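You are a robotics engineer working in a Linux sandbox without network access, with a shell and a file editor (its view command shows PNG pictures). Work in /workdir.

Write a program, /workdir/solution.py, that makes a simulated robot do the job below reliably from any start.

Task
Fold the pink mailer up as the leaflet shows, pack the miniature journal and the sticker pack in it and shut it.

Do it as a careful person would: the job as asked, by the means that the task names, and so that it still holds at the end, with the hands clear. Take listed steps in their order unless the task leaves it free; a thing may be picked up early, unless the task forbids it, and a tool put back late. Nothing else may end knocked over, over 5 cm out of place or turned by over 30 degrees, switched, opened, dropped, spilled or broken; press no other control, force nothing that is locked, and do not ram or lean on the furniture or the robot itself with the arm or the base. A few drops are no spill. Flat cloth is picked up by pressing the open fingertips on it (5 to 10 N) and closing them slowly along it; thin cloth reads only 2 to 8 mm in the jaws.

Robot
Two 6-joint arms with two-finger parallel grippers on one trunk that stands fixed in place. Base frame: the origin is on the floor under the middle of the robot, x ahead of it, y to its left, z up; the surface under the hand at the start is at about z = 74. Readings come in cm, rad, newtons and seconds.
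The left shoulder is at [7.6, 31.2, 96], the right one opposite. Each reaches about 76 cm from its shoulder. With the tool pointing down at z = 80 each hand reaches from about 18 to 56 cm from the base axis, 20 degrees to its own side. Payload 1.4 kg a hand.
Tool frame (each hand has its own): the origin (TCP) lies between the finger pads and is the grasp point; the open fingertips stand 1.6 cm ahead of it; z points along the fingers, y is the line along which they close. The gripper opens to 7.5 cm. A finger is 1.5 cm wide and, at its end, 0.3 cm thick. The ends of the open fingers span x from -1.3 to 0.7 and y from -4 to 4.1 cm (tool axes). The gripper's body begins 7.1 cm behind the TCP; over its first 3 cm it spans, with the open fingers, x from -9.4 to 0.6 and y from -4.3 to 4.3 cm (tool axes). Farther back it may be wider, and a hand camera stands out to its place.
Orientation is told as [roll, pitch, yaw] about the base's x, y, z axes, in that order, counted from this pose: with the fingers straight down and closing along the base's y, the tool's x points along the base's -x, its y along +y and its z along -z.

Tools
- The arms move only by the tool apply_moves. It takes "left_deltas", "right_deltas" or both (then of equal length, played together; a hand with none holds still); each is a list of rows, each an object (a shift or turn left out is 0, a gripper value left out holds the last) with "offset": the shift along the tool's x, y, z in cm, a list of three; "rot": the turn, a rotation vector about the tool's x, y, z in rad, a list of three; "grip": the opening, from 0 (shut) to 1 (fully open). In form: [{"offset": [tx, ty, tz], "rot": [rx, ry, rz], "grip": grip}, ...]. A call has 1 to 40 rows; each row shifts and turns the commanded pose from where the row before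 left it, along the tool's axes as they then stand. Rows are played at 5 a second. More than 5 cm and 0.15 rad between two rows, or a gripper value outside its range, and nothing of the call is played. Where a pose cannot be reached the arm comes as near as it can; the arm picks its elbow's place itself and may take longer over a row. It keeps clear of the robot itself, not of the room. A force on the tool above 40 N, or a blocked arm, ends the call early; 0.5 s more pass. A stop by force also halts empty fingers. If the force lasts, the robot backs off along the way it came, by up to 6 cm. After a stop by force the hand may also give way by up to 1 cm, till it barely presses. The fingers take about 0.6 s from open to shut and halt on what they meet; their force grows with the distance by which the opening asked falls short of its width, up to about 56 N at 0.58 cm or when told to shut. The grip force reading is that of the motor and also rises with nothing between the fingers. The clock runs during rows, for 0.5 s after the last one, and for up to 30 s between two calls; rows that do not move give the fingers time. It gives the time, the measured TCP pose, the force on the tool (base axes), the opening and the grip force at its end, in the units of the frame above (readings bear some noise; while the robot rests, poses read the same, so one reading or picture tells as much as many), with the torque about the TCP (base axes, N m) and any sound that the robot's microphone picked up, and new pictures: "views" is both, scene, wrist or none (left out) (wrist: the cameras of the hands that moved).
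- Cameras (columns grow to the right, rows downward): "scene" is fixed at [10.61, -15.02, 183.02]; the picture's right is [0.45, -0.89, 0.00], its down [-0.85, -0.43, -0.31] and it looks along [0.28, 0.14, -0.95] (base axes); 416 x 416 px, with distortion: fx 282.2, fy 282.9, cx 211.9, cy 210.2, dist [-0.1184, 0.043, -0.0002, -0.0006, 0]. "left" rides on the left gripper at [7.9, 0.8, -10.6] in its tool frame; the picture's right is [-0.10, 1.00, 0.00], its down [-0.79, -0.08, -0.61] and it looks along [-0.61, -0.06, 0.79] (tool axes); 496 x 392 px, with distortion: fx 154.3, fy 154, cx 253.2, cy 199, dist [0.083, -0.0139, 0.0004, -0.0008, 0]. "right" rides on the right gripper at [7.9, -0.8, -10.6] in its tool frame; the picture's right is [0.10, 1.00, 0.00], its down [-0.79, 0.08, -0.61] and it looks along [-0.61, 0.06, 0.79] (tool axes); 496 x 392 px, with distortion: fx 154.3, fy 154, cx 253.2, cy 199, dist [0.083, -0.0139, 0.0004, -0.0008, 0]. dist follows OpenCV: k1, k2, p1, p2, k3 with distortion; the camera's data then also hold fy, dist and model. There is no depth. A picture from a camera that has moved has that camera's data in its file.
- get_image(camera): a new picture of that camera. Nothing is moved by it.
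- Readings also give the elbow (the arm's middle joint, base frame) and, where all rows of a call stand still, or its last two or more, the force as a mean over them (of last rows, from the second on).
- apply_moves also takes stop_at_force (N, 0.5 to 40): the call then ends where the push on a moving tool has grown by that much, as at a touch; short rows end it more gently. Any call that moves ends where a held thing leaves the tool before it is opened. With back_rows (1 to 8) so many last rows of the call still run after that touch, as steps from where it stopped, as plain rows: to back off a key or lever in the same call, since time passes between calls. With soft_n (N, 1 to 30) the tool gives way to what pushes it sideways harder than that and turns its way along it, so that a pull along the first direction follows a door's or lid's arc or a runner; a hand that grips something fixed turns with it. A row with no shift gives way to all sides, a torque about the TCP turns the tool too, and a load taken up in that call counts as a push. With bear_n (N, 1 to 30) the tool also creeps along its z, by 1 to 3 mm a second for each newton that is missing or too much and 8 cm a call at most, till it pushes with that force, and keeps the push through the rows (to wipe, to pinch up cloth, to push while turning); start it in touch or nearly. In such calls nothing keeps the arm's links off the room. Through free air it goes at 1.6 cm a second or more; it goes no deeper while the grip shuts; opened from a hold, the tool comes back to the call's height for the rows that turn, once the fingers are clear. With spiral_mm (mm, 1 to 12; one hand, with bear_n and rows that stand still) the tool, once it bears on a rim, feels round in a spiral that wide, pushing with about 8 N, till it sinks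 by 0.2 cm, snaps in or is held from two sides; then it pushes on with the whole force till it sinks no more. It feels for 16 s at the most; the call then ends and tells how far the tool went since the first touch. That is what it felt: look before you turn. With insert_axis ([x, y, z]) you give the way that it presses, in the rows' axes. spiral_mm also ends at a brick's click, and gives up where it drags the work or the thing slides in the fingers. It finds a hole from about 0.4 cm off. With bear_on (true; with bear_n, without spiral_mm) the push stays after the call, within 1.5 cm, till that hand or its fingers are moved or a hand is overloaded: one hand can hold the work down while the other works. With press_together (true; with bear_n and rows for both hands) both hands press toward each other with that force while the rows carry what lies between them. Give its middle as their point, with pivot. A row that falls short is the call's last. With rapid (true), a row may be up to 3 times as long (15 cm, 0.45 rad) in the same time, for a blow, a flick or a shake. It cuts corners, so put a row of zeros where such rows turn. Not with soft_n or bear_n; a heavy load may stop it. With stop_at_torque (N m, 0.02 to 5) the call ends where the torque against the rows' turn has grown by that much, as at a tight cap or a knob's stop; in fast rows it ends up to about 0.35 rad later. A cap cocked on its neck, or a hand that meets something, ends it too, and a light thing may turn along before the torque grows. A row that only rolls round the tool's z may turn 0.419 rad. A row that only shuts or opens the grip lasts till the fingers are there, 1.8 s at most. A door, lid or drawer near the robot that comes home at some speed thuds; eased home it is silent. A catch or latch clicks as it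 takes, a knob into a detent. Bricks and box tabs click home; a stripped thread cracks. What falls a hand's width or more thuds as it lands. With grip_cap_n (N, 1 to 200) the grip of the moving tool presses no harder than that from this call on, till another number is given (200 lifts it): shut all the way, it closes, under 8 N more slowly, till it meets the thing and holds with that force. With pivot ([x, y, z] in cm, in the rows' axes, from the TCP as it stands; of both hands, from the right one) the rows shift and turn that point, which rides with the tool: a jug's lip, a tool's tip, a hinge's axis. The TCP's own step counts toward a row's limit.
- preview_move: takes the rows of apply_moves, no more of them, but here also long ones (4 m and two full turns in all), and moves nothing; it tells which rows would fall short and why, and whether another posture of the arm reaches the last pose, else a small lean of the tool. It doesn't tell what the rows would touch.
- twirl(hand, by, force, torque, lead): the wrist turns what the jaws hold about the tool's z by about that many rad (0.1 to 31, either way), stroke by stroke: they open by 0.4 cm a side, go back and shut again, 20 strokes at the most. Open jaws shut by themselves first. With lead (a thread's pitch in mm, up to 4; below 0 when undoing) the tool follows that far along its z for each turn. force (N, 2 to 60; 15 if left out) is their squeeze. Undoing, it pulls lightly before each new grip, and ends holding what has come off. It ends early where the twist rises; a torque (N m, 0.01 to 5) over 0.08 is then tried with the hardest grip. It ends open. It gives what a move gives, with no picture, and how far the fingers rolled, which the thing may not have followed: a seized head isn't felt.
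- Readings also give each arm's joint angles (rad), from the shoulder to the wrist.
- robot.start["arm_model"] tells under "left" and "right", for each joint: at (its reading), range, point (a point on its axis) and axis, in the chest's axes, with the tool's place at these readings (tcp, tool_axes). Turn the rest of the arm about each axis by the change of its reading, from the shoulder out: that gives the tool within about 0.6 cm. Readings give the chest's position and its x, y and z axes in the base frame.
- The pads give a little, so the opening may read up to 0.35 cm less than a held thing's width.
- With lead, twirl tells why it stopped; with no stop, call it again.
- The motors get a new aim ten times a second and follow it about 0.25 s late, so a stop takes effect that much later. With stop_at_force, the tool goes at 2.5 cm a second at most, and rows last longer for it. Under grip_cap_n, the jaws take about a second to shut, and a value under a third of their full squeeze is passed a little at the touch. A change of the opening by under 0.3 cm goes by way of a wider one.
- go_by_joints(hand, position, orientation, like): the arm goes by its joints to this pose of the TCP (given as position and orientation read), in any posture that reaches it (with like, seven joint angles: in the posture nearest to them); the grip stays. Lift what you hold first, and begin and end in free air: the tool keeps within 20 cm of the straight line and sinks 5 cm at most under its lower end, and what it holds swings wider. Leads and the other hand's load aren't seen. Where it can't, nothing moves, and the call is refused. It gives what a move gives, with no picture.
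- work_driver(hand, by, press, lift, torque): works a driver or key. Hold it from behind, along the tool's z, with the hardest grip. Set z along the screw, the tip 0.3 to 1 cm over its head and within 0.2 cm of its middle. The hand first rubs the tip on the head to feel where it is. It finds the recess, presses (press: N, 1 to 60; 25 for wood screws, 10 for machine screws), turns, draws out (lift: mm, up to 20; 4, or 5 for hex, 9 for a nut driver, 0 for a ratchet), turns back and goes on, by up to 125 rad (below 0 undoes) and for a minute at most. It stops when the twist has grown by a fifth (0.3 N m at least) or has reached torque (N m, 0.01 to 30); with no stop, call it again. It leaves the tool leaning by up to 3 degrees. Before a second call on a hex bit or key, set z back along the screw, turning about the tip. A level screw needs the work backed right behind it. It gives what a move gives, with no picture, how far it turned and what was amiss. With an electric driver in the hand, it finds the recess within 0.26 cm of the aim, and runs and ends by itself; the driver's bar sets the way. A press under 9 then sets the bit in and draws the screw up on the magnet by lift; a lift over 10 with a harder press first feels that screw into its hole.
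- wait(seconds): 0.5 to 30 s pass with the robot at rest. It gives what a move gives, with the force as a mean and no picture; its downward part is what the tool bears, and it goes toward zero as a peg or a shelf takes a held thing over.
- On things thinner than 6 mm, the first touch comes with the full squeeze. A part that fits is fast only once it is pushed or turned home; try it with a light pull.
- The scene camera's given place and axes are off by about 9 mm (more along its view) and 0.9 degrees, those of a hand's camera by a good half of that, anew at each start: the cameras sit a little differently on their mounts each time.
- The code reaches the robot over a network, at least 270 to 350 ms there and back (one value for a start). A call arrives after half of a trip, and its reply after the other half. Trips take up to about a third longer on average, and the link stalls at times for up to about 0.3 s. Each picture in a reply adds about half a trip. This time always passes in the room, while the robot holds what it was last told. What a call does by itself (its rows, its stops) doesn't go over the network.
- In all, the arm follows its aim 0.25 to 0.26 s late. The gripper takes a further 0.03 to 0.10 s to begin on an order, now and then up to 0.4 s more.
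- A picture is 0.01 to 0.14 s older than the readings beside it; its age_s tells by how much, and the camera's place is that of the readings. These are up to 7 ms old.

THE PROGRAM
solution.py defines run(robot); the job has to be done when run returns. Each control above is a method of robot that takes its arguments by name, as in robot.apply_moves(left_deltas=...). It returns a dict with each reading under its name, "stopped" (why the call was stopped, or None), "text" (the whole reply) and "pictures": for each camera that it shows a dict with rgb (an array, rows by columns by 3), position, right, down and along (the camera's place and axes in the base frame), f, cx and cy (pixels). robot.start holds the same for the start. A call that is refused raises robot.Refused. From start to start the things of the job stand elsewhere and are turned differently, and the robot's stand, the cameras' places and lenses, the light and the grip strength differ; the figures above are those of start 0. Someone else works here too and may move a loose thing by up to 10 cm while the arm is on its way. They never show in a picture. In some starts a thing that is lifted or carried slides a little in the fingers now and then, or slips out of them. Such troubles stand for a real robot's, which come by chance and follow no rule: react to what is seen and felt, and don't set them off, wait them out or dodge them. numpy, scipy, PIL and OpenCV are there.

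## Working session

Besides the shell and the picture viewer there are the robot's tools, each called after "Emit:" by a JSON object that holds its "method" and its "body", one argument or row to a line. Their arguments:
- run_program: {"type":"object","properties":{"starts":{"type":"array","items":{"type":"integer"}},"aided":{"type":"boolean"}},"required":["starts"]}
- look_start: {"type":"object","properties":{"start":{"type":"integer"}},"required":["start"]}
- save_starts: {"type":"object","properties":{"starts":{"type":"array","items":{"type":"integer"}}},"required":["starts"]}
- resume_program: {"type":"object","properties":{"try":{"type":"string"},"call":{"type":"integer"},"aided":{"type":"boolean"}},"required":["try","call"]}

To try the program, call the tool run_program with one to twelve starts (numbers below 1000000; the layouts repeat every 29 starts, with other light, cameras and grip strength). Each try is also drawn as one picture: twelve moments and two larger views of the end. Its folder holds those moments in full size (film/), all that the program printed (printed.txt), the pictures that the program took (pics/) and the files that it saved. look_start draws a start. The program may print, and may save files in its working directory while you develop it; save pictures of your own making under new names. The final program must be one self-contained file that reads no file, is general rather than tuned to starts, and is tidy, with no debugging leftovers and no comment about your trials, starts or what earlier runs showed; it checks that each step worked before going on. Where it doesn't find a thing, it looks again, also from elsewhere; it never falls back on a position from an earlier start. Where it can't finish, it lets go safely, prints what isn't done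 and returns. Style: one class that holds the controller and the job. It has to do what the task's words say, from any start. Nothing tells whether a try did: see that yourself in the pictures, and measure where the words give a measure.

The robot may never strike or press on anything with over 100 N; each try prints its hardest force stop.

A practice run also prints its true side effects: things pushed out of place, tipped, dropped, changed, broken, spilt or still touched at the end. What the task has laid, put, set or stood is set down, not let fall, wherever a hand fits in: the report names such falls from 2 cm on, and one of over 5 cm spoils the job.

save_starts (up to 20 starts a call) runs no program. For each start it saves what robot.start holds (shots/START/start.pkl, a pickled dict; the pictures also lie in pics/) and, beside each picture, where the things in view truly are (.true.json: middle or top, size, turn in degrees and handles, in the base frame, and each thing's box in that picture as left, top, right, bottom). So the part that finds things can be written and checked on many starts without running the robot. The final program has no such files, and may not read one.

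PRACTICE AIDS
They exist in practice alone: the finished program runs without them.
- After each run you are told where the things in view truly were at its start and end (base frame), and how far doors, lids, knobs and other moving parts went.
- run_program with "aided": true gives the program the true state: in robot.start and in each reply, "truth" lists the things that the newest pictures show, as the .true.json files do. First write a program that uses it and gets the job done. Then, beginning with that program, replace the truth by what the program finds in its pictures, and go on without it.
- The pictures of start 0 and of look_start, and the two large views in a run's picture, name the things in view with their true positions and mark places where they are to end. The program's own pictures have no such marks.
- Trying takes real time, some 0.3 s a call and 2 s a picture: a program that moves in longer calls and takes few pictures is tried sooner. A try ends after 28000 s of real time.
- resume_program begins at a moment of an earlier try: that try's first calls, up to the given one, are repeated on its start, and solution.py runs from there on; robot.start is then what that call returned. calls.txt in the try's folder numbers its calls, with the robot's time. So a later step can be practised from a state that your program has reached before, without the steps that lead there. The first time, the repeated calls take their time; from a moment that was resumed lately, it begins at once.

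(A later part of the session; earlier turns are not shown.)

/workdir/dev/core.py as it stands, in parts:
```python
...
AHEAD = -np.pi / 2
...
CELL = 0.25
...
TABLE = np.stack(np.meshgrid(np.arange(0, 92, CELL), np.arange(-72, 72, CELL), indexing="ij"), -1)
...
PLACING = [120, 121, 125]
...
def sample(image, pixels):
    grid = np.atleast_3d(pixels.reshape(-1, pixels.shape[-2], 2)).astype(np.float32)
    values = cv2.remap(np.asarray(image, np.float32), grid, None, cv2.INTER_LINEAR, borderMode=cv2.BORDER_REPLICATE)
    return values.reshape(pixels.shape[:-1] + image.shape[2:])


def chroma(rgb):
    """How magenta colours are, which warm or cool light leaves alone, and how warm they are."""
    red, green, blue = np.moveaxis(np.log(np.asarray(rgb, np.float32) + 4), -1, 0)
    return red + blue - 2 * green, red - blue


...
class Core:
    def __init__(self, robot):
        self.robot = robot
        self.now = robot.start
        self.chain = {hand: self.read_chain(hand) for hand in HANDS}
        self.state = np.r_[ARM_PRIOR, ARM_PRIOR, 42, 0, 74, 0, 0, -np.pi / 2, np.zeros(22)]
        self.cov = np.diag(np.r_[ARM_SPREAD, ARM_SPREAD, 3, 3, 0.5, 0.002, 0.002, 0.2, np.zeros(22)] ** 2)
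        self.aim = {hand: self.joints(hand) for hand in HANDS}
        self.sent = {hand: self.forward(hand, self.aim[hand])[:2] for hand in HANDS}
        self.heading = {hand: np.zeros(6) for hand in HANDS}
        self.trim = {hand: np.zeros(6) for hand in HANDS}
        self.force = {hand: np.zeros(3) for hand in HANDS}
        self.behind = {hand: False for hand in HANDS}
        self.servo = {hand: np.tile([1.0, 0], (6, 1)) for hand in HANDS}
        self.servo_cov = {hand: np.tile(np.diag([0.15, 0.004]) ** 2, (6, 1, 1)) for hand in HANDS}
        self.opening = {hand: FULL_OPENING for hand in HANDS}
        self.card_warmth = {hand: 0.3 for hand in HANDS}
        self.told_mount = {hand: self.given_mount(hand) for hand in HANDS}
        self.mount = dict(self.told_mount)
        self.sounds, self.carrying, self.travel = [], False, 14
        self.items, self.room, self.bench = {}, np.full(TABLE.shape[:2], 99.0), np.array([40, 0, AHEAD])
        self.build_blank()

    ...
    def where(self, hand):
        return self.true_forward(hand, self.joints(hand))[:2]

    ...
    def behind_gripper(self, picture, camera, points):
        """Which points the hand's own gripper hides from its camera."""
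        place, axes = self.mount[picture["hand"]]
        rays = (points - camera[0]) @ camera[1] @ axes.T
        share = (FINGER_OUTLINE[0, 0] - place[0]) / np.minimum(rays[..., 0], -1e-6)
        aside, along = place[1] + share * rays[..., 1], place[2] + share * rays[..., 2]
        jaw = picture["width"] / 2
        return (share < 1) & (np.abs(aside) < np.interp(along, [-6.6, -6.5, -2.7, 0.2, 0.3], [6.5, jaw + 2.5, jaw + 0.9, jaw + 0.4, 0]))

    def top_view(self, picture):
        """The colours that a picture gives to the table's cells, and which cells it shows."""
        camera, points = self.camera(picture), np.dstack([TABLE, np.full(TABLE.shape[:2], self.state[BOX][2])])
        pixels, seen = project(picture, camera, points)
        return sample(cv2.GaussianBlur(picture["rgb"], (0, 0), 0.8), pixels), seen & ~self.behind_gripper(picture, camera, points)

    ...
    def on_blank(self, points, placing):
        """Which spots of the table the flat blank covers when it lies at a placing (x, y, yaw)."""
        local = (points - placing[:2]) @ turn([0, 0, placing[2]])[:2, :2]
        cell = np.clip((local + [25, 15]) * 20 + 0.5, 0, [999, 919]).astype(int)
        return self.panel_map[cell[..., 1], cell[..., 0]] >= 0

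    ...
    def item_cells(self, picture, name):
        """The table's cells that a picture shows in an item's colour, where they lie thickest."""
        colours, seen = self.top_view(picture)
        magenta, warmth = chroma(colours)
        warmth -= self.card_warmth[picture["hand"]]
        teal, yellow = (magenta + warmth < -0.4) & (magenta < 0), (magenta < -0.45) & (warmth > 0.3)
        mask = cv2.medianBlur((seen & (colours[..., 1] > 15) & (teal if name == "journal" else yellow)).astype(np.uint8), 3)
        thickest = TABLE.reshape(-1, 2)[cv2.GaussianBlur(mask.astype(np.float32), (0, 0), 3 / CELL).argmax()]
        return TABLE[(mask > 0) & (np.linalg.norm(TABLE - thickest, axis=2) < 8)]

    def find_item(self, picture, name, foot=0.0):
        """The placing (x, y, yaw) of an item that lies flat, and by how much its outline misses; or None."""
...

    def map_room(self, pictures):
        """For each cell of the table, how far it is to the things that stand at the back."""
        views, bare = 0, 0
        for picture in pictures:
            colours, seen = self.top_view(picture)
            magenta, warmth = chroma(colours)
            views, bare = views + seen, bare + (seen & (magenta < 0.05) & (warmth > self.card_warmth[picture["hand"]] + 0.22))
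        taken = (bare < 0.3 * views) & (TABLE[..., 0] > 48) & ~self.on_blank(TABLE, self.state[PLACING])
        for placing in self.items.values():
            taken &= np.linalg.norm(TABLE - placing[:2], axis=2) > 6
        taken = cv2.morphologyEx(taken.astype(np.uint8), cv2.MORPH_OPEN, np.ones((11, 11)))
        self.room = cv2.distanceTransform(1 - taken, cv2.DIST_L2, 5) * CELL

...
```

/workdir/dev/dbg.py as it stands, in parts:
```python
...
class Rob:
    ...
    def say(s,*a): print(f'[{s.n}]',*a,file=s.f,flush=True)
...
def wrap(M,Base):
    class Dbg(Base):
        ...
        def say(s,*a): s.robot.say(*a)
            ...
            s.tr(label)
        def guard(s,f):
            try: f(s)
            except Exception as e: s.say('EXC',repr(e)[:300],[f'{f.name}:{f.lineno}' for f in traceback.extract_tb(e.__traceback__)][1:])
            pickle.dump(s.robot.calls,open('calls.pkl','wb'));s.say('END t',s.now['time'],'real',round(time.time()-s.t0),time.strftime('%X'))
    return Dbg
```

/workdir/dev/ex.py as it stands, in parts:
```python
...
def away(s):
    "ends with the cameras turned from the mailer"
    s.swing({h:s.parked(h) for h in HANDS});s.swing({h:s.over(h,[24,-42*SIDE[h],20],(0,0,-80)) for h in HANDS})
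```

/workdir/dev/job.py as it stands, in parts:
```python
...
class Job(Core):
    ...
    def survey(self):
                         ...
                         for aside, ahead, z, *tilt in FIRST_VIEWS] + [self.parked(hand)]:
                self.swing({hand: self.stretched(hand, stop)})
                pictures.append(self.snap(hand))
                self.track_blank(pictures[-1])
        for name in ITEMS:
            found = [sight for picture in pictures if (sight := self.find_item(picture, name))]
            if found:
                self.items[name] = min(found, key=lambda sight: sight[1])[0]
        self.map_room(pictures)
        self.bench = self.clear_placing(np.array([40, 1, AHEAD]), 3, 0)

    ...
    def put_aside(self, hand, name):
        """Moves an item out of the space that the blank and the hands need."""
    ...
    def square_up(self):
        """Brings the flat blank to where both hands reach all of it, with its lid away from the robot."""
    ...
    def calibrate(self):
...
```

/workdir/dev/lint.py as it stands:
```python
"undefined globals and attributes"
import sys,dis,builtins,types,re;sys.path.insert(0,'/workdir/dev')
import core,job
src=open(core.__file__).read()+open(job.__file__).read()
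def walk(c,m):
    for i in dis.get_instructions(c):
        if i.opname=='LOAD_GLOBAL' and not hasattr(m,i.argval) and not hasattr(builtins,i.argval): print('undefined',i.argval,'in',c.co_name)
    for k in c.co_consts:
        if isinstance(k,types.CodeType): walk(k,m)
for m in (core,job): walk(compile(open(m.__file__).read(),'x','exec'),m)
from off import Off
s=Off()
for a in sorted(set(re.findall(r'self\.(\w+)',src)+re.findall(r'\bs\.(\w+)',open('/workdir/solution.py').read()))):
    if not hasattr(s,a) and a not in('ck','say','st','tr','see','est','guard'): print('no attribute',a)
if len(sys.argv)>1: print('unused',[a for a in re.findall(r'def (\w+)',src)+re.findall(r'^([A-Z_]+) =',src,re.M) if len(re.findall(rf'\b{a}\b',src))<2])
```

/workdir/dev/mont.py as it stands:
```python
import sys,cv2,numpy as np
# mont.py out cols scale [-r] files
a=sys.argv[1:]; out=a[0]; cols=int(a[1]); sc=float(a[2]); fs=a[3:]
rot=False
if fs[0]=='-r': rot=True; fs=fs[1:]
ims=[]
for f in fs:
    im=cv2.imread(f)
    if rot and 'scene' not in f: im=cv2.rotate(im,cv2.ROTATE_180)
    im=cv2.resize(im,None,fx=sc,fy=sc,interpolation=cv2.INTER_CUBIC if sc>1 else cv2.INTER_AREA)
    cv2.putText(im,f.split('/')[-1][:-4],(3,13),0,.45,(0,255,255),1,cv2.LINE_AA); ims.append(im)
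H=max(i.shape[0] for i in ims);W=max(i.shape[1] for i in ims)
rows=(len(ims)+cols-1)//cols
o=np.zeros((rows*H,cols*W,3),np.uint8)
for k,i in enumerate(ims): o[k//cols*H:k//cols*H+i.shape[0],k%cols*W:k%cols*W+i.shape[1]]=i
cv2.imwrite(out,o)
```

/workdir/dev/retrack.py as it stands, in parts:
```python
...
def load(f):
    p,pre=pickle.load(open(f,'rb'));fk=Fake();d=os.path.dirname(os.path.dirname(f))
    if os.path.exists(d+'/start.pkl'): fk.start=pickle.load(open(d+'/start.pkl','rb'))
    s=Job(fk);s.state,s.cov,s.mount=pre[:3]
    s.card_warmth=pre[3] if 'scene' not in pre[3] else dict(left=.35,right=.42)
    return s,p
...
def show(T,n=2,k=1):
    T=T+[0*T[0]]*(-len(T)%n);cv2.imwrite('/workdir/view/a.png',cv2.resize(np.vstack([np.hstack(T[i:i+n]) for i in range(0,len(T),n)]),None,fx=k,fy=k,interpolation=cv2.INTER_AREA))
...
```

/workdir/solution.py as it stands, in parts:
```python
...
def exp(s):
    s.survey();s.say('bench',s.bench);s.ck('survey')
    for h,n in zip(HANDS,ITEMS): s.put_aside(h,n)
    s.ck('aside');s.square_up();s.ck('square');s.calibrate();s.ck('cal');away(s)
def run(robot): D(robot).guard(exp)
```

Emit:
{"method": "run_program", "body": {
  "starts": [5,7,8,16,22],
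  "aided": true
}}

```text
start 5: the program ran to its end; ended at 147 s after 85 calls; force stops 0; side effects: none; picture: runs/078_start5/film.png
truly, at the start (base frame, cm): pink mailer middle [46.8, 11.4, 74.1], turned -126.0 degrees; miniature journal middle [48.4, 36.7, 74.9], turned 79.0 degrees; pink mailer inside top [47.2, 11.2, 74.3], turned -126.0 degrees; sticker pack middle [68.3, -16.5, 74.8], turned 175.0 degrees; pink mailer left front ear middle [46.8, 26.3, 74.1], turned to -0.0 degrees (shut 90.0, open 0.0); pink mailer right inner wall middle [35.6, -4.3, 74.1], turned to 0.0 degrees (shut 90.0, open 0.0); pink mailer front wall middle [39.7, 16.6, 74.1], turned to 0.0 degrees (shut 90.0, open 0.0)
truly, at the end (base frame, cm): pink mailer middle [46.8, 11.4, 74.1], turned -126.0 degrees; miniature journal middle [48.4, 36.7, 74.9], turned 79.0 degrees; pink mailer inside top [47.2, 11.2, 74.3], turned -126.0 degrees; sticker pack middle [68.3, -16.5, 74.8], turned 175.0 degrees; pink mailer left front ear middle [46.8, 26.3, 74.1], turned to -0.0 degrees (shut 90.0, open 0.0); pink mailer left inner wall middle [58.1, 27.1, 74.1], turned to 0.0 degrees (shut 90.0, open 0.0); pink mailer left wall top middle [56.2, 24.5, 74.1], turned to 0.0 degrees (shut 90.0, open 0.0); pink mailer left outer wall middle [54.3, 21.8, 74.1], turned to -0.0 degrees (shut 90.0, open 0.0); pink mailer front wall middle [39.7, 16.6, 74.1], turned to 0.0 degrees (shut 90.0, open 0.0); pink mailer left back ear middle [61.0, 16.1, 74.1], turned to 0.0 degrees (shut 90.0, open 0.0); pink mailer back wall middle [54.0, 6.2, 74.1], turned to -0.0 degrees (shut 90.0, open 0.0); pink mailer left lid wing middle [67.5, 9.9, 74.1], turned to 0.0 degrees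 (shut 90.0, open 0.0); pink mailer right front ear middle [32.7, 6.7, 74.1], turned to -0.0 degrees (shut 90.0, open 0.0); pink mailer right inner wall middle [35.6, -4.3, 74.1], turned to 0.0 degrees (shut 90.0, open 0.0); pink mailer right outer wall middle [39.4, 1.0, 74.1], turned to -0.0 degrees (shut 90.0, open 0.0); pink mailer right wall top middle [37.4, -1.7, 74.1], turned to 0.0 degrees (shut 90.0, open 0.0)
truly, parts that move: pink mailer left front ear turns from 90 (shut) to 0 (open) degrees: -0 at the start, -0 to -0 on the way, -0 at the end; pink mailer right inner wall turns from 90 (shut) to 0 (open) degrees: 0 at the start, 0 to 0 on the way, 0 at the end; pink mailer front wall turns from 90 (shut) to 0 (open) degrees: 0 at the start, 0 to 0 on the way, 0 at the end; pink mailer left outer wall turns from 90 (shut) to 0 (open) degrees: -0 at the start, -0 to -0 on the way, -0 at the end; pink mailer left wall top turns from 90 (shut) to 0 (open) degrees: 0 at the start, 0 to 0 on the way, 0 at the end; pink mailer left inner wall turns from 90 (shut) to 0 (open) degrees: 0 at the start, 0 to 0 on the way, 0 at the end; pink mailer right front ear turns from 90 (shut) to 0 (open) degrees: -0 at the start, -0 to -0 on the way, -0 at the end; pink mailer right wall top turns from 90 (shut) to 0 (open) degrees: 0 at the start, 0 to 0 on the way, 0 at the end

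start 7: the program ran to its end; ended at 142 s after 71 calls; force stops 0; side effects: none; picture: runs/078_start7/film.png
truly, at the start (base frame, cm): pink mailer middle [50.9, 7.6, 74.1], turned 8.0 degrees; miniature journal middle [36.3, 47.4, 74.9], turned 131.0 degrees; pink mailer inside top [50.8, 8.0, 74.3], turned 8.0 degrees; sticker pack middle [39.8, -9.8, 74.8], turned 88.0 degrees; pink mailer left lid wing middle [37.6, 23.5, 74.1], turned to 0.0 degrees (shut 90.0, open 0.0); pink mailer lid middle [48.3, 25.0, 74.1], turned to -0.0 degrees (shut 90.0, open 0.0); pink mailer tuck flap middle [47.1, 33.2, 74.1], turned to -0.0 degrees (shut 90.0, open 0.0); pink mailer left back ear middle [37.7, 14.5, 74.1], turned to 0.0 degrees (shut 90.0, open 0.0); pink mailer back wall middle [49.6, 16.4, 74.1], turned to -0.0 degrees (shut 90.0, open 0.0); pink mailer left outer wall middle [38.2, 5.7, 74.1], turned to -0.0 degrees (shut 90.0, open 0.0); pink mailer left wall top middle [35.0, 5.3, 74.1], turned to 0.0 degrees (shut 90.0, open 0.0); pink mailer right lid wing middle [59.1, 26.7, 74.1], turned to 0.0 degrees (shut 90.0, open 0.0); pink mailer left inner wall middle [31.8, 4.8, 74.1], turned to 0.0 degrees (shut 90.0, open 0.0); pink mailer right back ear middle [61.6, 18.0, 74.1], turned to 0.0 degrees (shut 90.0, open 0.0); pink mailer left front ear middle [40.2, -2.8, 74.1], turned to -0.0 degrees (shut 90.0, open 0.0); pink mailer right outer wall middle [63.6, 9.5, 74.1], turned to -0.0 degrees (shut 90.0, open 0.0)
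truly, at the end (base frame, cm): pink mailer middle [50.9, 7.6, 74.1], turned 8.0 degrees; miniature journal middle [36.3, 47.4, 74.9], turned 131.0 degrees; pink mailer inside top [50.8, 8.0, 74.3], turned 8.0 degrees; sticker pack middle [39.8, -9.8, 74.8], turned 88.0 degrees; pink mailer tuck flap middle [47.1, 33.2, 74.1], turned to -0.0 degrees (shut 90.0, open 0.0); pink mailer left lid wing middle [37.6, 23.5, 74.1], turned to 0.0 degrees (shut 90.0, open 0.0); pink mailer lid middle [48.3, 25.0, 74.1], turned to -0.0 degrees (shut 90.0, open 0.0); pink mailer right lid wing middle [59.1, 26.7, 74.1], turned to 0.0 degrees (shut 90.0, open 0.0); pink mailer left back ear middle [37.7, 14.5, 74.1], turned to 0.0 degrees (shut 90.0, open 0.0); pink mailer back wall middle [49.6, 16.4, 74.1], turned to -0.0 degrees (shut 90.0, open 0.0); pink mailer left front ear middle [40.2, -2.8, 74.1], turned to -0.0 degrees (shut 90.0, open 0.0); leaflet middle [69.6, -27.2, 87.3], turned -83.0 degrees; pink mailer right back ear middle [61.6, 18.0, 74.1], turned to 0.0 degrees (shut 90.0, open 0.0); pink mailer left outer wall middle [38.2, 5.7, 74.1], turned to -0.0 degrees (shut 90.0, open 0.0); pink mailer front wall middle [52.2, -1.1, 74.1], turned to 0.0 degrees (shut 90.0, open 0.0); pink mailer left wall top middle [35.0, 5.3, 74.1], turned to 0.0 degrees (shut 90.0, open 0.0)
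truly, parts that move: pink mailer left lid wing turns from 90 (shut) to 0 (open) degrees: 0 at the start, 0 to 0 on the way, 0 at the end; pink mailer lid turns from 90 (shut) to 0 (open) degrees: -0 at the start, -0 to -0 on the way, -0 at the end; pink mailer tuck flap turns from 90 (shut) to 0 (open) degrees: -0 at the start, -0 to -0 on the way, -0 at the end; pink mailer left back ear turns from 90 (shut) to 0 (open) degrees: 0 at the start, 0 to 0 on the way, 0 at the end; pink mailer back wall turns from 90 (shut) to 0 (open) degrees: -0 at the start, -0 to -0 on the way, -0 at the end; pink mailer left outer wall turns from 90 (shut) to 0 (open) degrees: -0 at the start, -0 to -0 on the way, -0 at the end; pink mailer left wall top turns from 90 (shut) to 0 (open) degrees: 0 at the start, 0 to 0 on the way, 0 at the end; pink mailer right lid wing turns from 90 (shut) to 0 (open) degrees: 0 at the start, 0 to 0 on the way, 0 at the end

start 8: the program ran to its end; ended at 135 s after 71 calls; force stops 0; side effects: none; picture: runs/078_start8/film.png
truly, at the start (base frame, cm): pink mailer middle [42.9, -7.2, 74.1], turned 56.0 degrees; miniature journal middle [36.4, 22.6, 74.9], turned 67.0 degrees; pink mailer inside top [42.6, -7.0, 74.3], turned 56.0 degrees; sticker pack middle [34.2, -37.6, 74.8], turned 1.0 degrees; pink mailer left inner wall middle [32.3, -23.3, 74.1], turned to 0.0 degrees (shut 90.0, open 0.0); pink mailer lid middle [28.3, 2.5, 74.1], turned to -0.0 degrees (shut 90.0, open 0.0); pink mailer left wall top middle [34.0, -20.6, 74.1], turned to 0.0 degrees (shut 90.0, open 0.0); pink mailer tuck flap middle [21.4, 7.1, 74.1], turned to -0.0 degrees (shut 90.0, open 0.0); pink mailer left outer wall middle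 [35.9, -17.9, 74.1], turned to -0.0 degrees (shut 90.0, open 0.0); pink mailer right lid wing middle [34.2, 11.6, 74.1], turned to 0.0 degrees (shut 90.0, open 0.0); pink mailer left back ear middle [29.0, -12.5, 74.1], turned to 0.0 degrees (shut 90.0, open 0.0); pink mailer back wall middle [35.5, -2.3, 74.1], turned to -0.0 degrees (shut 90.0, open 0.0); pink mailer left front ear middle [43.5, -22.1, 74.1], turned to -0.0 degrees (shut 90.0, open 0.0); pink mailer left lid wing middle [22.2, -6.5, 74.1], turned to 0.0 degrees (shut 90.0, open 0.0); pink mailer right back ear middle [42.4, 7.7, 74.1], turned to 0.0 degrees (shut 90.0, open 0.0); pink mailer front wall middle [50.3, -12.1, 74.1], turned to 0.0 degrees (shut 90.0, open 0.0)
truly, at the end (base frame, cm): pink mailer middle [42.9, -7.2, 74.1], turned 56.0 degrees; miniature journal middle [36.4, 22.6, 74.9], turned 67.0 degrees; pink mailer inside top [42.6, -7.0, 74.3], turned 56.0 degrees; sticker pack middle [34.2, -37.6, 74.8], turned 1.0 degrees; pink mailer right lid wing middle [34.2, 11.6, 74.1], turned to 0.0 degrees (shut 90.0, open 0.0); pink mailer right back ear middle [42.4, 7.7, 74.1], turned to 0.0 degrees (shut 90.0, open 0.0); pink mailer tuck flap middle [21.4, 7.1, 74.1], turned to -0.0 degrees (shut 90.0, open 0.0); pink mailer lid middle [28.3, 2.5, 74.1], turned to -0.0 degrees (shut 90.0, open 0.0); pink mailer right inner wall middle [53.6, 8.9, 74.1], turned to 0.0 degrees (shut 90.0, open 0.0); pink mailer left inner wall middle [32.3, -23.3, 74.1], turned to 0.0 degrees (shut 90.0, open 0.0); pink mailer right wall top middle [51.8, 6.2, 74.1], turned to 0.0 degrees (shut 90.0, open 0.0); pink mailer right outer wall middle [50.0, 3.4, 74.1], turned to -0.0 degrees (shut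 90.0, open 0.0); pink mailer left wall top middle [34.0, -20.6, 74.1], turned to 0.0 degrees (shut 90.0, open 0.0); pink mailer back wall middle [35.5, -2.3, 74.1], turned to -0.0 degrees (shut 90.0, open 0.0); pink mailer left outer wall middle [35.9, -17.9, 74.1], turned to -0.0 degrees (shut 90.0, open 0.0); pink mailer left front ear middle [43.5, -22.1, 74.1], turned to -0.0 degrees (shut 90.0, open 0.0)
truly, parts that move: pink mailer left inner wall turns from 90 (shut) to 0 (open) degrees: 0 at the start, 0 to 0 on the way, 0 at the end; pink mailer lid turns from 90 (shut) to 0 (open) degrees: -0 at the start, -0 to -0 on the way, -0 at the end; pink mailer left wall top turns from 90 (shut) to 0 (open) degrees: 0 at the start, 0 to 0 on the way, 0 at the end; pink mailer tuck flap turns from 90 (shut) to 0 (open) degrees: -0 at the start, -0 to -0 on the way, -0 at the end; pink mailer left outer wall turns from 90 (shut) to 0 (open) degrees: -0 at the start, -0 to -0 on the way, -0 at the end; pink mailer right lid wing turns from 90 (shut) to 0 (open) degrees: 0 at the start, 0 to 0 on the way, 0 at the end; pink mailer left back ear turns from 90 (shut) to 0 (open) degrees: 0 at the start, 0 to 0 on the way, 0 at the end; pink mailer back wall turns from 90 (shut) to 0 (open) degrees: -0 at the start, -0 to -0 on the way, -0 at the end

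start 16: the program ran to its end; ended at 139 s after 71 calls; force stops 0; side effects: none; picture: runs/078_start16/film.png
truly, at the start (base frame, cm): pink mailer middle [52.5, 5.6, 74.1], turned 137.0 degrees; miniature journal middle [45.4, 37.7, 74.9], turned 140.0 degrees; pink mailer inside top [52.2, 5.3, 74.3], turned 137.0 degrees; sticker pack middle [39.7, -32.8, 74.8], turned -20.0 degrees; pink mailer right inner wall middle [38.4, 18.9, 74.1], turned to 0.0 degrees (shut 90.0, open 0.0); pink mailer right wall top middle [40.8, 16.7, 74.1], turned to 0.0 degrees (shut 90.0, open 0.0); pink mailer right outer wall middle [43.1, 14.4, 74.1], turned to -0.0 degrees (shut 90.0, open 0.0); pink mailer right back ear middle [37.7, 7.6, 74.1], turned to 0.0 degrees (shut 90.0, open 0.0); pink mailer right front ear middle [49.6, 20.3, 74.1], turned to -0.0 degrees (shut 90.0, open 0.0); pink mailer right lid wing middle [32.4, 0.2, 74.1], turned to 0.0 degrees (shut 90.0, open 0.0); pink mailer back wall middle [46.4, -0.8, 74.1], turned to -0.0 degrees (shut 90.0, open 0.0); pink mailer front wall middle [58.5, 12.0, 74.1], turned to 0.0 degrees (shut 90.0, open 0.0); pink mailer lid middle [40.4, -7.2, 74.1], turned to -0.0 degrees (shut 90.0, open 0.0); pink mailer tuck flap middle [34.7, -13.2, 74.1], turned to -0.0 degrees (shut 90.0, open 0.0); pink mailer left back ear middle [55.3, -9.0, 74.1], turned to 0.0 degrees (shut 90.0, open 0.0); pink mailer left outer wall middle [61.8, -3.2, 74.1], turned to -0.0 degrees (shut 90.0, open 0.0)
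truly, at the end (base frame, cm): pink mailer middle [52.5, 5.6, 74.1], turned 137.0 degrees; miniature journal middle [45.4, 37.7, 74.9], turned 140.0 degrees; pink mailer inside top [52.2, 5.3, 74.3], turned 137.0 degrees; sticker pack middle [39.7, -32.8, 74.8], turned -20.0 degrees; pink mailer right front ear middle [49.6, 20.3, 74.1], turned to -0.0 degrees (shut 90.0, open 0.0); pink mailer right inner wall middle [38.4, 18.9, 74.1], turned to 0.0 degrees (shut 90.0, open 0.0); pink mailer right wall top middle [40.8, 16.7, 74.1], turned to 0.0 degrees (shut 90.0, open 0.0); pink mailer right outer wall middle [43.1, 14.4, 74.1], turned to -0.0 degrees (shut 90.0, open 0.0); pink mailer tuck flap middle [34.7, -13.2, 74.1], turned to -0.0 degrees (shut 90.0, open 0.0); pink mailer front wall middle [58.5, 12.0, 74.1], turned to 0.0 degrees (shut 90.0, open 0.0); pink mailer left lid wing middle [48.3, -14.7, 74.1], turned to 0.0 degrees (shut 90.0, open 0.0); pink mailer right back ear middle [37.7, 7.6, 74.1], turned to 0.0 degrees (shut 90.0, open 0.0); pink mailer lid middle [40.4, -7.2, 74.1], turned to -0.0 degrees (shut 90.0, open 0.0); pink mailer left back ear middle [55.3, -9.0, 74.1], turned to 0.0 degrees (shut 90.0, open 0.0); pink mailer back wall middle [46.4, -0.8, 74.1], turned to -0.0 degrees (shut 90.0, open 0.0); pink mailer right lid wing middle [32.4, 0.2, 74.1], turned to 0.0 degrees (shut 90.0, open 0.0)
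truly, parts that move: pink mailer right inner wall turns from 90 (shut) to 0 (open) degrees: 0 at the start, 0 to 0 on the way, 0 at the end; pink mailer right wall top turns from 90 (shut) to 0 (open) degrees: 0 at the start, 0 to 0 on the way, 0 at the end; pink mailer right outer wall turns from 90 (shut) to 0 (open) degrees: -0 at the start, -0 to -0 on the way, -0 at the end; pink mailer right back ear turns from 90 (shut) to 0 (open) degrees: 0 at the start, 0 to 0 on the way, 0 at the end; pink mailer right front ear turns from 90 (shut) to 0 (open) degrees: -0 at the start, -0 to -0 on the way, -0 at the end; pink mailer right lid wing turns from 90 (shut) to 0 (open) degrees: 0 at the start, 0 to 0 on the way, 0 at the end; pink mailer back wall turns from 90 (shut) to 0 (open) degrees: -0 at the start, -0 to -0 on the way, -0 at the end; pink mailer front wall turns from 90 (shut) to 0 (open) degrees: 0 at the start, 0 to 0 on the way, 0 at the end

start 22: the program ran to its end; ended at 135 s after 71 calls; force stops 0; side effects: none; picture: runs/078_start22/film.png
truly, at the start (base frame, cm): pink mailer middle [35.2, -16.9, 74.1], turned -53.0 degrees; miniature journal middle [39.7, 18.7, 74.9], turned -74.0 degrees; pink mailer inside top [35.5, -16.6, 74.3], turned -53.0 degrees; sticker pack middle [28.0, -37.6, 74.8], turned -175.0 degrees; pink mailer left wall top middle [25.6, -4.0, 74.1], turned to 0.0 degrees (shut 90.0, open 0.0); pink mailer left inner wall middle [23.7, -1.4, 74.1], turned to 0.0 degrees (shut 90.0, open 0.0); pink mailer left outer wall middle [27.6, -6.6, 74.1], turned to -0.0 degrees (shut 90.0, open 0.0); pink mailer left back ear middle [35.0, -2.0, 74.1], turned to 0.0 degrees (shut 90.0, open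 0.0); pink mailer left front ear middle [21.0, -12.4, 74.1], turned to -0.0 degrees (shut 90.0, open 0.0); pink mailer front wall middle [28.1, -22.2, 74.1], turned to 0.0 degrees (shut 90.0, open 0.0); pink mailer left lid wing middle [42.9, 2.4, 74.1], turned to 0.0 degrees (shut 90.0, open 0.0); pink mailer right front ear middle [35.4, -31.8, 74.1], turned to -0.0 degrees (shut 90.0, open 0.0); pink mailer back wall middle [42.3, -11.6, 74.1], turned to -0.0 degrees (shut 90.0, open 0.0); pink mailer right outer wall middle [42.8, -27.2, 74.1], turned to -0.0 degrees (shut 90.0, open 0.0); pink mailer right wall top middle [44.8, -29.8, 74.1], turned to 0.0 degrees (shut 90.0, open 0.0); pink mailer lid middle [49.3, -6.4, 74.1], turned to -0.0 degrees (shut 90.0, open 0.0)
truly, at the end (base frame, cm): pink mailer middle [35.2, -16.9, 74.1], turned -53.0 degrees; miniature journal middle [39.7, 18.7, 74.9], turned -74.0 degrees; pink mailer inside top [35.5, -16.6, 74.3], turned -53.0 degrees; sticker pack middle [28.0, -37.6, 74.8], turned -175.0 degrees; pink mailer left lid wing middle [42.9, 2.4, 74.1], turned to 0.0 degrees (shut 90.0, open 0.0); pink mailer right front ear middle [35.4, -31.8, 74.1], turned to -0.0 degrees (shut 90.0, open 0.0); pink mailer left back ear middle [35.0, -2.0, 74.1], turned to 0.0 degrees (shut 90.0, open 0.0); pink mailer right outer wall middle [42.8, -27.2, 74.1], turned to -0.0 degrees (shut 90.0, open 0.0); pink mailer front wall middle [28.1, -22.2, 74.1], turned to 0.0 degrees (shut 90.0, open 0.0); pink mailer right wall top middle [44.8, -29.8, 74.1], turned to 0.0 degrees (shut 90.0, open 0.0); pink mailer right inner wall middle [46.7, -32.4, 74.1], turned to 0.0 degrees (shut 90.0, open 0.0); pink mailer left inner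 wall middle [23.7, -1.4, 74.1], turned to 0.0 degrees (shut 90.0, open 0.0); pink mailer tuck flap middle [56.0, -1.4, 74.1], turned to -0.0 degrees (shut 90.0, open 0.0); pink mailer left wall top middle [25.6, -4.0, 74.1], turned to 0.0 degrees (shut 90.0, open 0.0); pink mailer lid middle [49.3, -6.4, 74.1], turned to -0.0 degrees (shut 90.0, open 0.0); pink mailer left outer wall middle [27.6, -6.6, 74.1], turned to -0.0 degrees (shut 90.0, open 0.0)
truly, parts that move: pink mailer left wall top turns from 90 (shut) to 0 (open) degrees: 0 at the start, 0 to 0 on the way, 0 at the end; pink mailer left inner wall turns from 90 (shut) to 0 (open) degrees: 0 at the start, 0 to 0 on the way, 0 at the end; pink mailer left outer wall turns from 90 (shut) to 0 (open) degrees: -0 at the start, -0 to -0 on the way, -0 at the end; pink mailer left back ear turns from 90 (shut) to 0 (open) degrees: 0 at the start, 0 to 0 on the way, 0 at the end; pink mailer left front ear turns from 90 (shut) to 0 (open) degrees: -0 at the start, -0 to -0 on the way, -0 at the end; pink mailer front wall turns from 90 (shut) to 0 (open) degrees: 0 at the start, 0 to 0 on the way, 0 at the end; pink mailer left lid wing turns from 90 (shut) to 0 (open) degrees: 0 at the start, 0 to 0 on the way, 0 at the end; pink mailer right front ear turns from 90 (shut) to 0 (open) degrees: -0 at the start, -0 to -0 on the way, -0 at the end
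```

```bash
cd /workdir; cat > dev/S <<'E'
#!/usr/bin/env bash
# S [pattern] : summary of the last batch
N=$(ls -d /workdir/runs/*|tail -1|sed 's/_start.*//'); for r in ${N}_*; do echo "== ${r##*/}"; grep -E "${1:-CK|EXC|END|TEXT}" $r/log.txt | sed -E "s/ (F|Lbe|Lfe|Lo|Lt|Li|Rbe|Rfe|Ro|Rt|Ri)=(8[4-9]|9[0-5])\b//g" | cut -c1-${2:-170}; done
E
chmod +x dev/S; dev/S 'CK|EXC|END|TEXT|bench|mount'; for r in $(ls -d runs/*|tail -5); do awk '/\] track/{printf "%s%s ",$4,$5}END{print ""}' $r/log.txt | sed 's/0\././g'; done
```

```text
== 078_start16
[10] mount 0.14 [  7.99   0.35 -10.57]
[31] mount 0.17 [ 7.64 -0.47 -9.94]
[43] bench [40.    2.5  -1.57]
[43] CK survey t 79.4 real 65 M(52.5 5.6 0.1 137.0 0.0) J(45.4 37.7 0.9 140.0 0.0) P(39.7 -32.8 0.8 -20.0 0.0)
[71] EXC Trouble('the journal could not be grasped') ['exp:5', 'put_aside:209', 'pick:200']
[71] END t 138.6 real 116 06:08:44
== 078_start22
[10] mount 0.18 [  8.09   0.71 -10.33]
[31] mount 0.17 [  8.39  -0.73 -11.33]
[43] bench [40.    1.   -1.57]
[43] CK survey t 86.1 real 72 M(35.2 -16.9 0.1 -53.0 0.0) J(39.7 18.7 0.9 -74.0 0.0) P(28.0 -37.6 0.8 -175.0 0.0)
[71] EXC Trouble('the journal could not be grasped') ['exp:5', 'put_aside:209', 'pick:200']
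[71] END t 133.8 real 115 06:08:45
== 078_start5
[10] mount 0.17 [ 7.24  0.87 -9.88]
[31] mount 0.18 [  7.93  -0.95 -10.46]
[43] bench [40.    1.   -1.57]
[43] CK survey t 81.2 real 69 M(46.8 11.4 0.1 -126.0 0.0) J(48.4 36.7 0.9 79.0 0.0) P(68.3 -16.5 0.8 175.0 0.0)
[85] EXC Trouble('the journal could not be grasped') ['exp:5', 'put_aside:209', 'pick:200']
[85] END t 146.8 real 129 06:08:59
== 078_start7
[10] mount 0.17 [  8.36   0.79 -11.15]
[31] mount 0.18 [ 7.54 -0.54 -9.74]
[43] bench [40.   10.5  -1.57]
[43] CK survey t 83.3 real 66 M(50.9 7.6 0.1 8.0 0.0) J(36.3 47.4 0.9 131.0 0.0) P(39.8 -9.8 0.8 88.0 0.0)
[71] EXC Trouble('the journal could not be grasped') ['exp:5', 'put_aside:209', 'pick:200']
[71] END t 141.4 real 119 06:08:47
== 078_start8
[10] mount 0.18 [ 8.2   0.33 -9.97]
[31] mount 0.18 [ 7.75 -0.85 -9.89]
[43] bench [40.    1.   -1.57]
[43] CK survey t 86.4 real 76 M(42.9 -7.2 0.1 56.0 0.0) J(36.4 22.6 0.9 67.0 0.0) P(34.2 -37.6 0.8 1.0 0.0)
[71] EXC Trouble('the journal could not be grasped') ['exp:5', 'put_aside:209', 'pick:200']
[71] END t 134.3 real 118 06:09:10
l.97 l.96 l.96 l.96 l.99 l.98 l.98 l.96 r.93 r.97 r.96 r.97 r.96 r.99 r.98 r.96 
l.99 l.98 l.99 l.99 l.99 l1.0 l.96 l.99 r.99 r.99 r1.0 r.99 r.98 r.96 r1.0 r.98 
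l.99 l.97 l.98 l.94 l.98 l.98 l.98 l.96 r.98 r.98 r.99 r.94 r.97 r1.0 r.97 r.99 
l.97 l.96 l.97 l.98 l.95 l.98 l.99 l1.0 r.98 r.97 r.97 r.98 r.99 r.99 r.99 r.99 
l.98 l.97 l.99 l.99 l.99 l1.0 l.96 l.99 r.99 r.97 r.98 r.96 r.98 r1.0 r.98 r.97 
```

```bash
cd /workdir; for n in 16 5; do awk '/CK survey/{f=1} f' runs/078_start$n/log.txt | sed -n 2,7p | cut -c1-140; done; grep "item survey" runs/078_start22/log.txt | cut -c20-90 | paste - - ; python3 dev/mont.py view/a.png 3 0.5 runs/078_start16/ov/004[57]*.jpg runs/078_start5/ov/0049*.jpg
```

```text
[44] . seek_item:135 L(26.8 -16.2 13.9) w0.00/41.6 | 
[45] item seek_item:136 45 j ('(43.7 38.0 140.0)', 0.38) (45.4 37.7 140.0)
[46] . pick:182 L(27.7 -18.2 5.8) w7.49/0.1 | 
[47] item pick:183 47 j ('(42.9 36.8 50.0)', 1.28) (45.4 37.7 140.0)
[48] . seek_item:135 L(27.0 -16.0 14.1) w0.00/39.6 | 
[49] item seek_item:136 49 j ('(43.7 38.0 139.3)', 0.33) (45.4 37.7 140.0)
[44] . seek_item:135 L(-18.1 -17.1 14.0) w0.00/40.5 | 
[45] item seek_item:136 45 j ('(48.3 37.1 81.3)', 0.55) (48.4 36.7 79.0)
[46] . seek_item:135 L(-23.7 -20.9 14.0) w0.00/39.8 | 
[47] item seek_item:136 47 j ('(48.3 37.1 78.6)', 0.21) (48.4 36.7 79.0)
[48] . pick:182 L(-21.4 -14.2 5.9) w7.50/0.1 | 
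[49] item pick:183 49 j ('(46.9 37.3 80.0)', 1.27) (48.4 36.7 79.0)
1 3 j ('(39.8 19.1 106.8)', 0.36) (39.7 18.7 106.0)	1 12 j ('(39.7 18.9 106.5)', 0.27) (39.7 18.7 106.0)
1 14 j ('(40.2 17.8 80.0)', 1.91) (39.7 18.7 106.0)	1 16 j ('(37.8 18.2 140.0)', 1.78) (39.7 18.7 106.0)
1 18 j ('(39.3 17.0 18.6)', 0.51) (39.7 18.7 106.0)	1 20 j ('(39.7 18.9 107.1)', 0.33) (39.7 18.7 106.0)
1 22 j ('(39.6 19.6 105.6)', 0.3) (39.7 18.7 106.0)	1 24 j ('(39.7 18.6 107.8)', 0.34) (39.7 18.7 106.0)
1 33 j ('(39.8 18.7 107.8)', 0.33) (39.7 18.7 106.0)	1 35 j ('(39.0 16.7 130.0)', 1.98) (39.7 18.7 106.0)
1 37 j ('(41.2 16.8 0.0)', 1.95) (39.7 18.7 106.0)	1 39 j None (39.7 18.7 106.0)
1 41 j None (39.7 18.7 106.0)	1 43 j ('(40.4 17.0 120.0)', 1.14) (39.7 18.7 106.0)
1 3 s ('(29.3 -36.3 16.0)', 0.62) (28.0 -37.6 5.0)	1 12 s None (28.0 -37.6 5.0)
1 14 s ('(29.1 -33.4 175.0)', 0.65) (28.0 -37.6 5.0)	1 16 s None (28.0 -37.6 5.0)
1 18 s None (28.0 -37.6 5.0)	1 20 s None (28.0 -37.6 5.0)
1 22 s None (28.0 -37.6 5.0)	1 24 s None (28.0 -37.6 5.0)
1 33 s None (28.0 -37.6 5.0)	1 35 s None (28.0 -37.6 5.0)
1 37 s None (28.0 -37.6 5.0)	1 39 s None (28.0 -37.6 5.0)
1 41 s ('(28.6 -37.2 4.2)', 0.08) (28.0 -37.6 5.0)	1 43 s ('(28.5 -37.4 5.0)', 0.11) (28.0 -37.6 5.0)
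```

View /workdir/view/a.png

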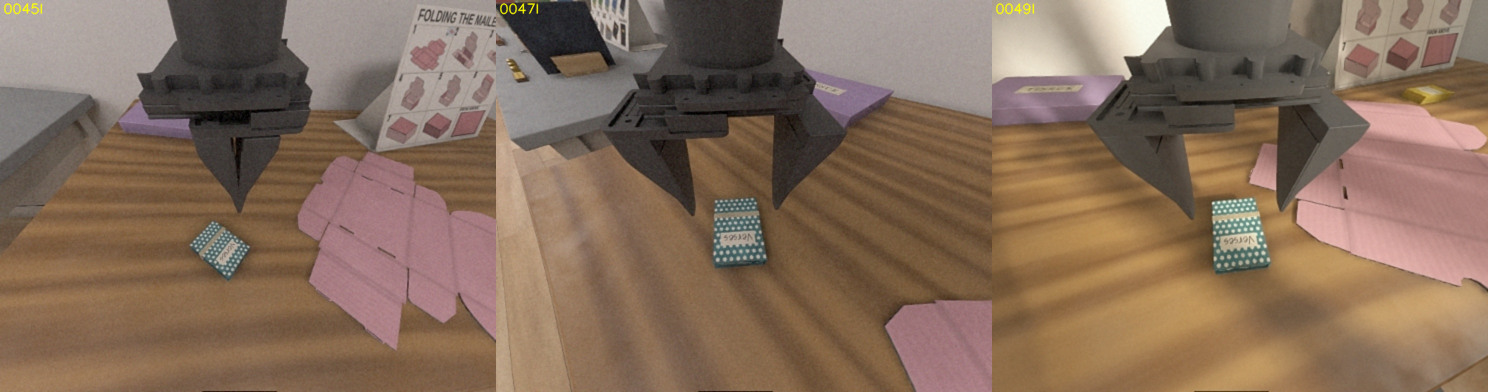

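```bash
cd /workdir; python3 - <<'E'
f='/workdir/dev/core.py';s=open(f).read()
a=s.index('        aside, along = place[1]');b=s.index('    def top_view')
s=s[:a]+'''        aside, along, jaw = np.abs(place[1] + share * rays[..., 1]), place[2] + share * rays[..., 2], picture["width"] / 2
        inner = np.interp(along, [-5.1, -5, 0], [0, 0.4 * jaw, 0.9 * jaw]) - 0.3
        outer = np.interp(along, [-6.6, -6.5, -2.7, 0.2, 0.3], [6.5, jaw + 2.5, jaw + 0.9, jaw + 0.4, 0])
        return (share < 1) & (aside > inner) & (aside < outer)

'''+s[b:]
s=s.replace('''        mask = cv2.medianBlur((seen & (colours[..., 1] > 15) & (teal if name == "journal" else yellow)).astype(np.uint8), 3)
        thickest = TABLE.reshape(-1, 2)[cv2.GaussianBlur(mask.astype(np.float32), (0, 0), 3 / CELL).argmax()]
''','''        mask = (seen & (colours[..., 1] > 15) & (teal if name == "journal" else yellow)).astype(np.float32)
        mask *= cv2.blur(mask, (7, 7)) > 0.18
        thickest = TABLE.reshape(-1, 2)[cv2.GaussianBlur(mask, (0, 0), 3 / CELL).argmax()]
''')
open(f,'w').write(s)
E
cat > /tmp/t.py <<'E'
import sys,glob;sys.path.insert(0,'/workdir/dev')
from retrack import *
T=[]
for r in sorted(glob.glob('runs/078*')):
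    for n in (45,47,49):
        s,p=load(f'{r}/ov/00{n}.pkl');x=s.find_item(p,'journal');print(x[0][:2],round(np.degrees(x[0][2])%180),round(x[1],2),end=' | ')
    print()
    d=pickle.load(open(r+'/ck_survey.pkl','rb'));C,S=[],[]
    for f in sorted(glob.glob(r+'/ov/*.pkl'))[:20]:
        p=pickle.load(open(f,'rb'))[0];c,k=s.top_view(p);C.append(np.where(k[...,None],c/np.median(c[k&s.on_blank(TABLE,s.state[PLACING])],axis=0)*[190,135,140],np.nan))
    C=A(C);m=np.nan_to_num(np.nanmedian(C,0));v=np.nan_to_num(np.nanmedian(np.abs(np.log(C+4)-np.log(m+4)).sum(-1),0))
    m[(d['room']>0)&(d['room']<.6)]=[0,255,0]
    T.append(np.hstack([m,np.dstack([v*600]*3)]).clip(0,255).astype(np.uint8)[::-1,::-1,::-1])
show(T,2,.66)
E
python3 /tmp/t.py 2>&1 | grep -v -i "warn\|nanmed"
```

```text
[43.72 38.04] 140 0.37 | [43.77 37.82] 140 0.31 | [43.76 37.99] 139 0.32 | 
[39.65 19.19] 106 0.33 | [39.65 19.35] 105 0.32 | [39.69 19.28] 107 0.35 | 
[48.28 37.1 ] 81 0.53 | [48.3  37.13] 79 0.21 | [48.51 37.02] 80 0.22 | 
[34.85 47.33] 132 0.21 | [34.68 47.37] 131 0.3 | [34.79 47.28] 132 0.24 | 
[35.84 23.45] 69 0.26 | [35.91 23.5 ] 68 0.21 | [35.83 23.45] 69 0.26 | 
```

View /workdir/view/a.png

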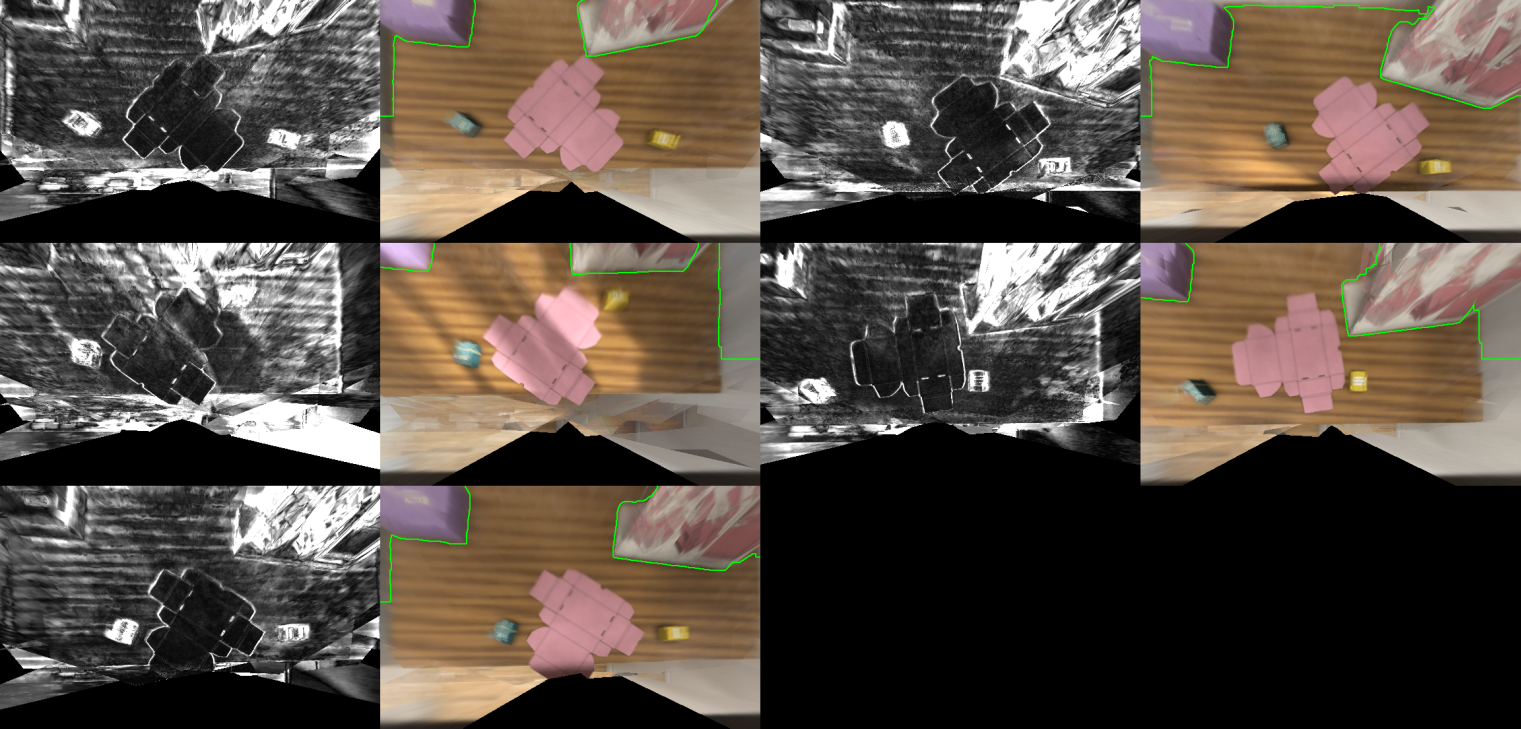

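```bash
cd /workdir; python3 - <<'E'
f='/workdir/dev/core.py';s=open(f).read()
a=s.index('    def map_room');b=s.index('        for placing in self.items.values()')
s=s[:a]+'''    def map_table(self, pictures):
        """Finds the table's near edge, and for each of its cells how far it is to the things that stand at the back."""
        views, bare, warm = 0, 0, 0
        for picture in pictures:
            colours, seen = self.top_view(picture)
            magenta, warmth = chroma(colours)
            warmth -= self.card_warmth[picture["hand"]]
            views, bare, warm = views + seen, bare + (seen & (magenta < 0.05) & (warmth > 0.22)), warm + seen * warmth
        blank = self.on_blank(TABLE, self.state[PLACING])
        warm = np.where((views > 0) & ~blank, warm / np.maximum(views, 1), np.nan)
        x, slope, y = np.mgrid[14:42:0.5, -0.2:0.201:0.01, -55:55:1]
        cells = (np.stack([y, x + slope * y], -1) - TABLE[0, 0, ::-1]) / CELL
        steps = np.nansum(np.clip(sample(warm, cells + [0, 4]) - sample(warm, cells - [0, 4]), -0.25, 0.25), -1)
        self.edge = x[..., 0].flat[steps.argmax()] if steps.max() > 8 else 20
        taken = (bare < 0.3 * views) & (TABLE[..., 0] > 48) & ~blank
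'''+s[b:]
s=s.replace('''self.items, self.room, self.bench = {}, np.full(TABLE.shape[:2], 99.0), np.array([40, 0, AHEAD])''','''self.items, self.room, self.edge, self.bench = {}, np.full(TABLE.shape[:2], 99.0), 20, np.array([40, 0, AHEAD])''')
open(f,'w').write(s)
f='/workdir/dev/job.py';s=open(f).read()
s=s.replace('self.map_room(','self.map_table(').replace('np.array([40, 1, AHEAD]), 3, 0)','np.array([max(39, self.edge + 9), 2, AHEAD]), 3, 0)')
open(f,'w').write(s)
f='/workdir/dev/dbg.py';s=open(f).read()
s=s.replace('''        def guard(s,f):
            try: f(s)
            except Exception as e: s.say(''','''        def guard(s,*F):
          for f in F:
            try: f(s)
            except Exception as e: s.say(''').replace('''            pickle.dump(s.robot.calls,''','''          pickle.dump(s.robot.calls,''')
open(f,'w').write(s)
E
cat > /tmp/t.py <<'E'
import sys,glob;sys.path.insert(0,'/workdir/dev')
from retrack import *
import core
ns=np.nansum
def spy(a,k): r=ns(a,k);m=r.max(1);print('steps',m.max().round(1),'next',m[np.abs(np.arange(len(m))-m.argmax())>6].max().round(1),end=' ');return r
np.nansum=spy
for r in sorted(glob.glob('runs/078*')):
    s,p=load(f'{r}/ov/0045.pkl');t=time.time()
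    s.map_table([pickle.load(open(f,'rb'))[0] for f in sorted(glob.glob(r+'/ov/*.pkl'))[:20]]);print(r,s.edge,time.time()-t)
E
python3 /tmp/t.py; sed -i 's/;away(s)$//; s/guard(exp)/guard(exp,away)/' solution.py; sed -i 's/    s.swing({h:s.parked(h) for h in HANDS});s.swing({h:s.over/    s.carrying=False;[s.rise(h,13) for h in HANDS if s.where(h)[0][2]<80];s.swing({h:s.parked(h) for h in HANDS});s.swing({h:s.over/' dev/ex.py; python3 dev/lint.py
```

```text
steps 18.5 next 7.8 runs/078_start16 27.5 0.6561479568481445
steps 20.8 next 8.7 runs/078_start22 19.5 0.6411490440368652
steps 21.7 next 10.5 runs/078_start5 34.5 0.6409447193145752
steps 22.2 next 8.0 runs/078_start7 23.5 0.5547597408294678
steps 18.0 next 7.9 runs/078_start8 24.5 0.5636551380157471
```

```bash
cd /workdir; sed -i 's/guard(exp)/guard(exp$3)/' dev/X; cat > /tmp/e.py <<'E'
def exp(s):
    s.edge=34.5;s.bench=A([43.5,2,AHEAD])
    for h,n in zip(HANDS,ITEMS): s.put_aside(h,n)
    s.ck('aside');s.square_up();s.ck('square');s.calibrate();s.ck('cal')
E
dev/X 078_start5 survey ,away < /tmp/e.py
```

```text
(no output)
```

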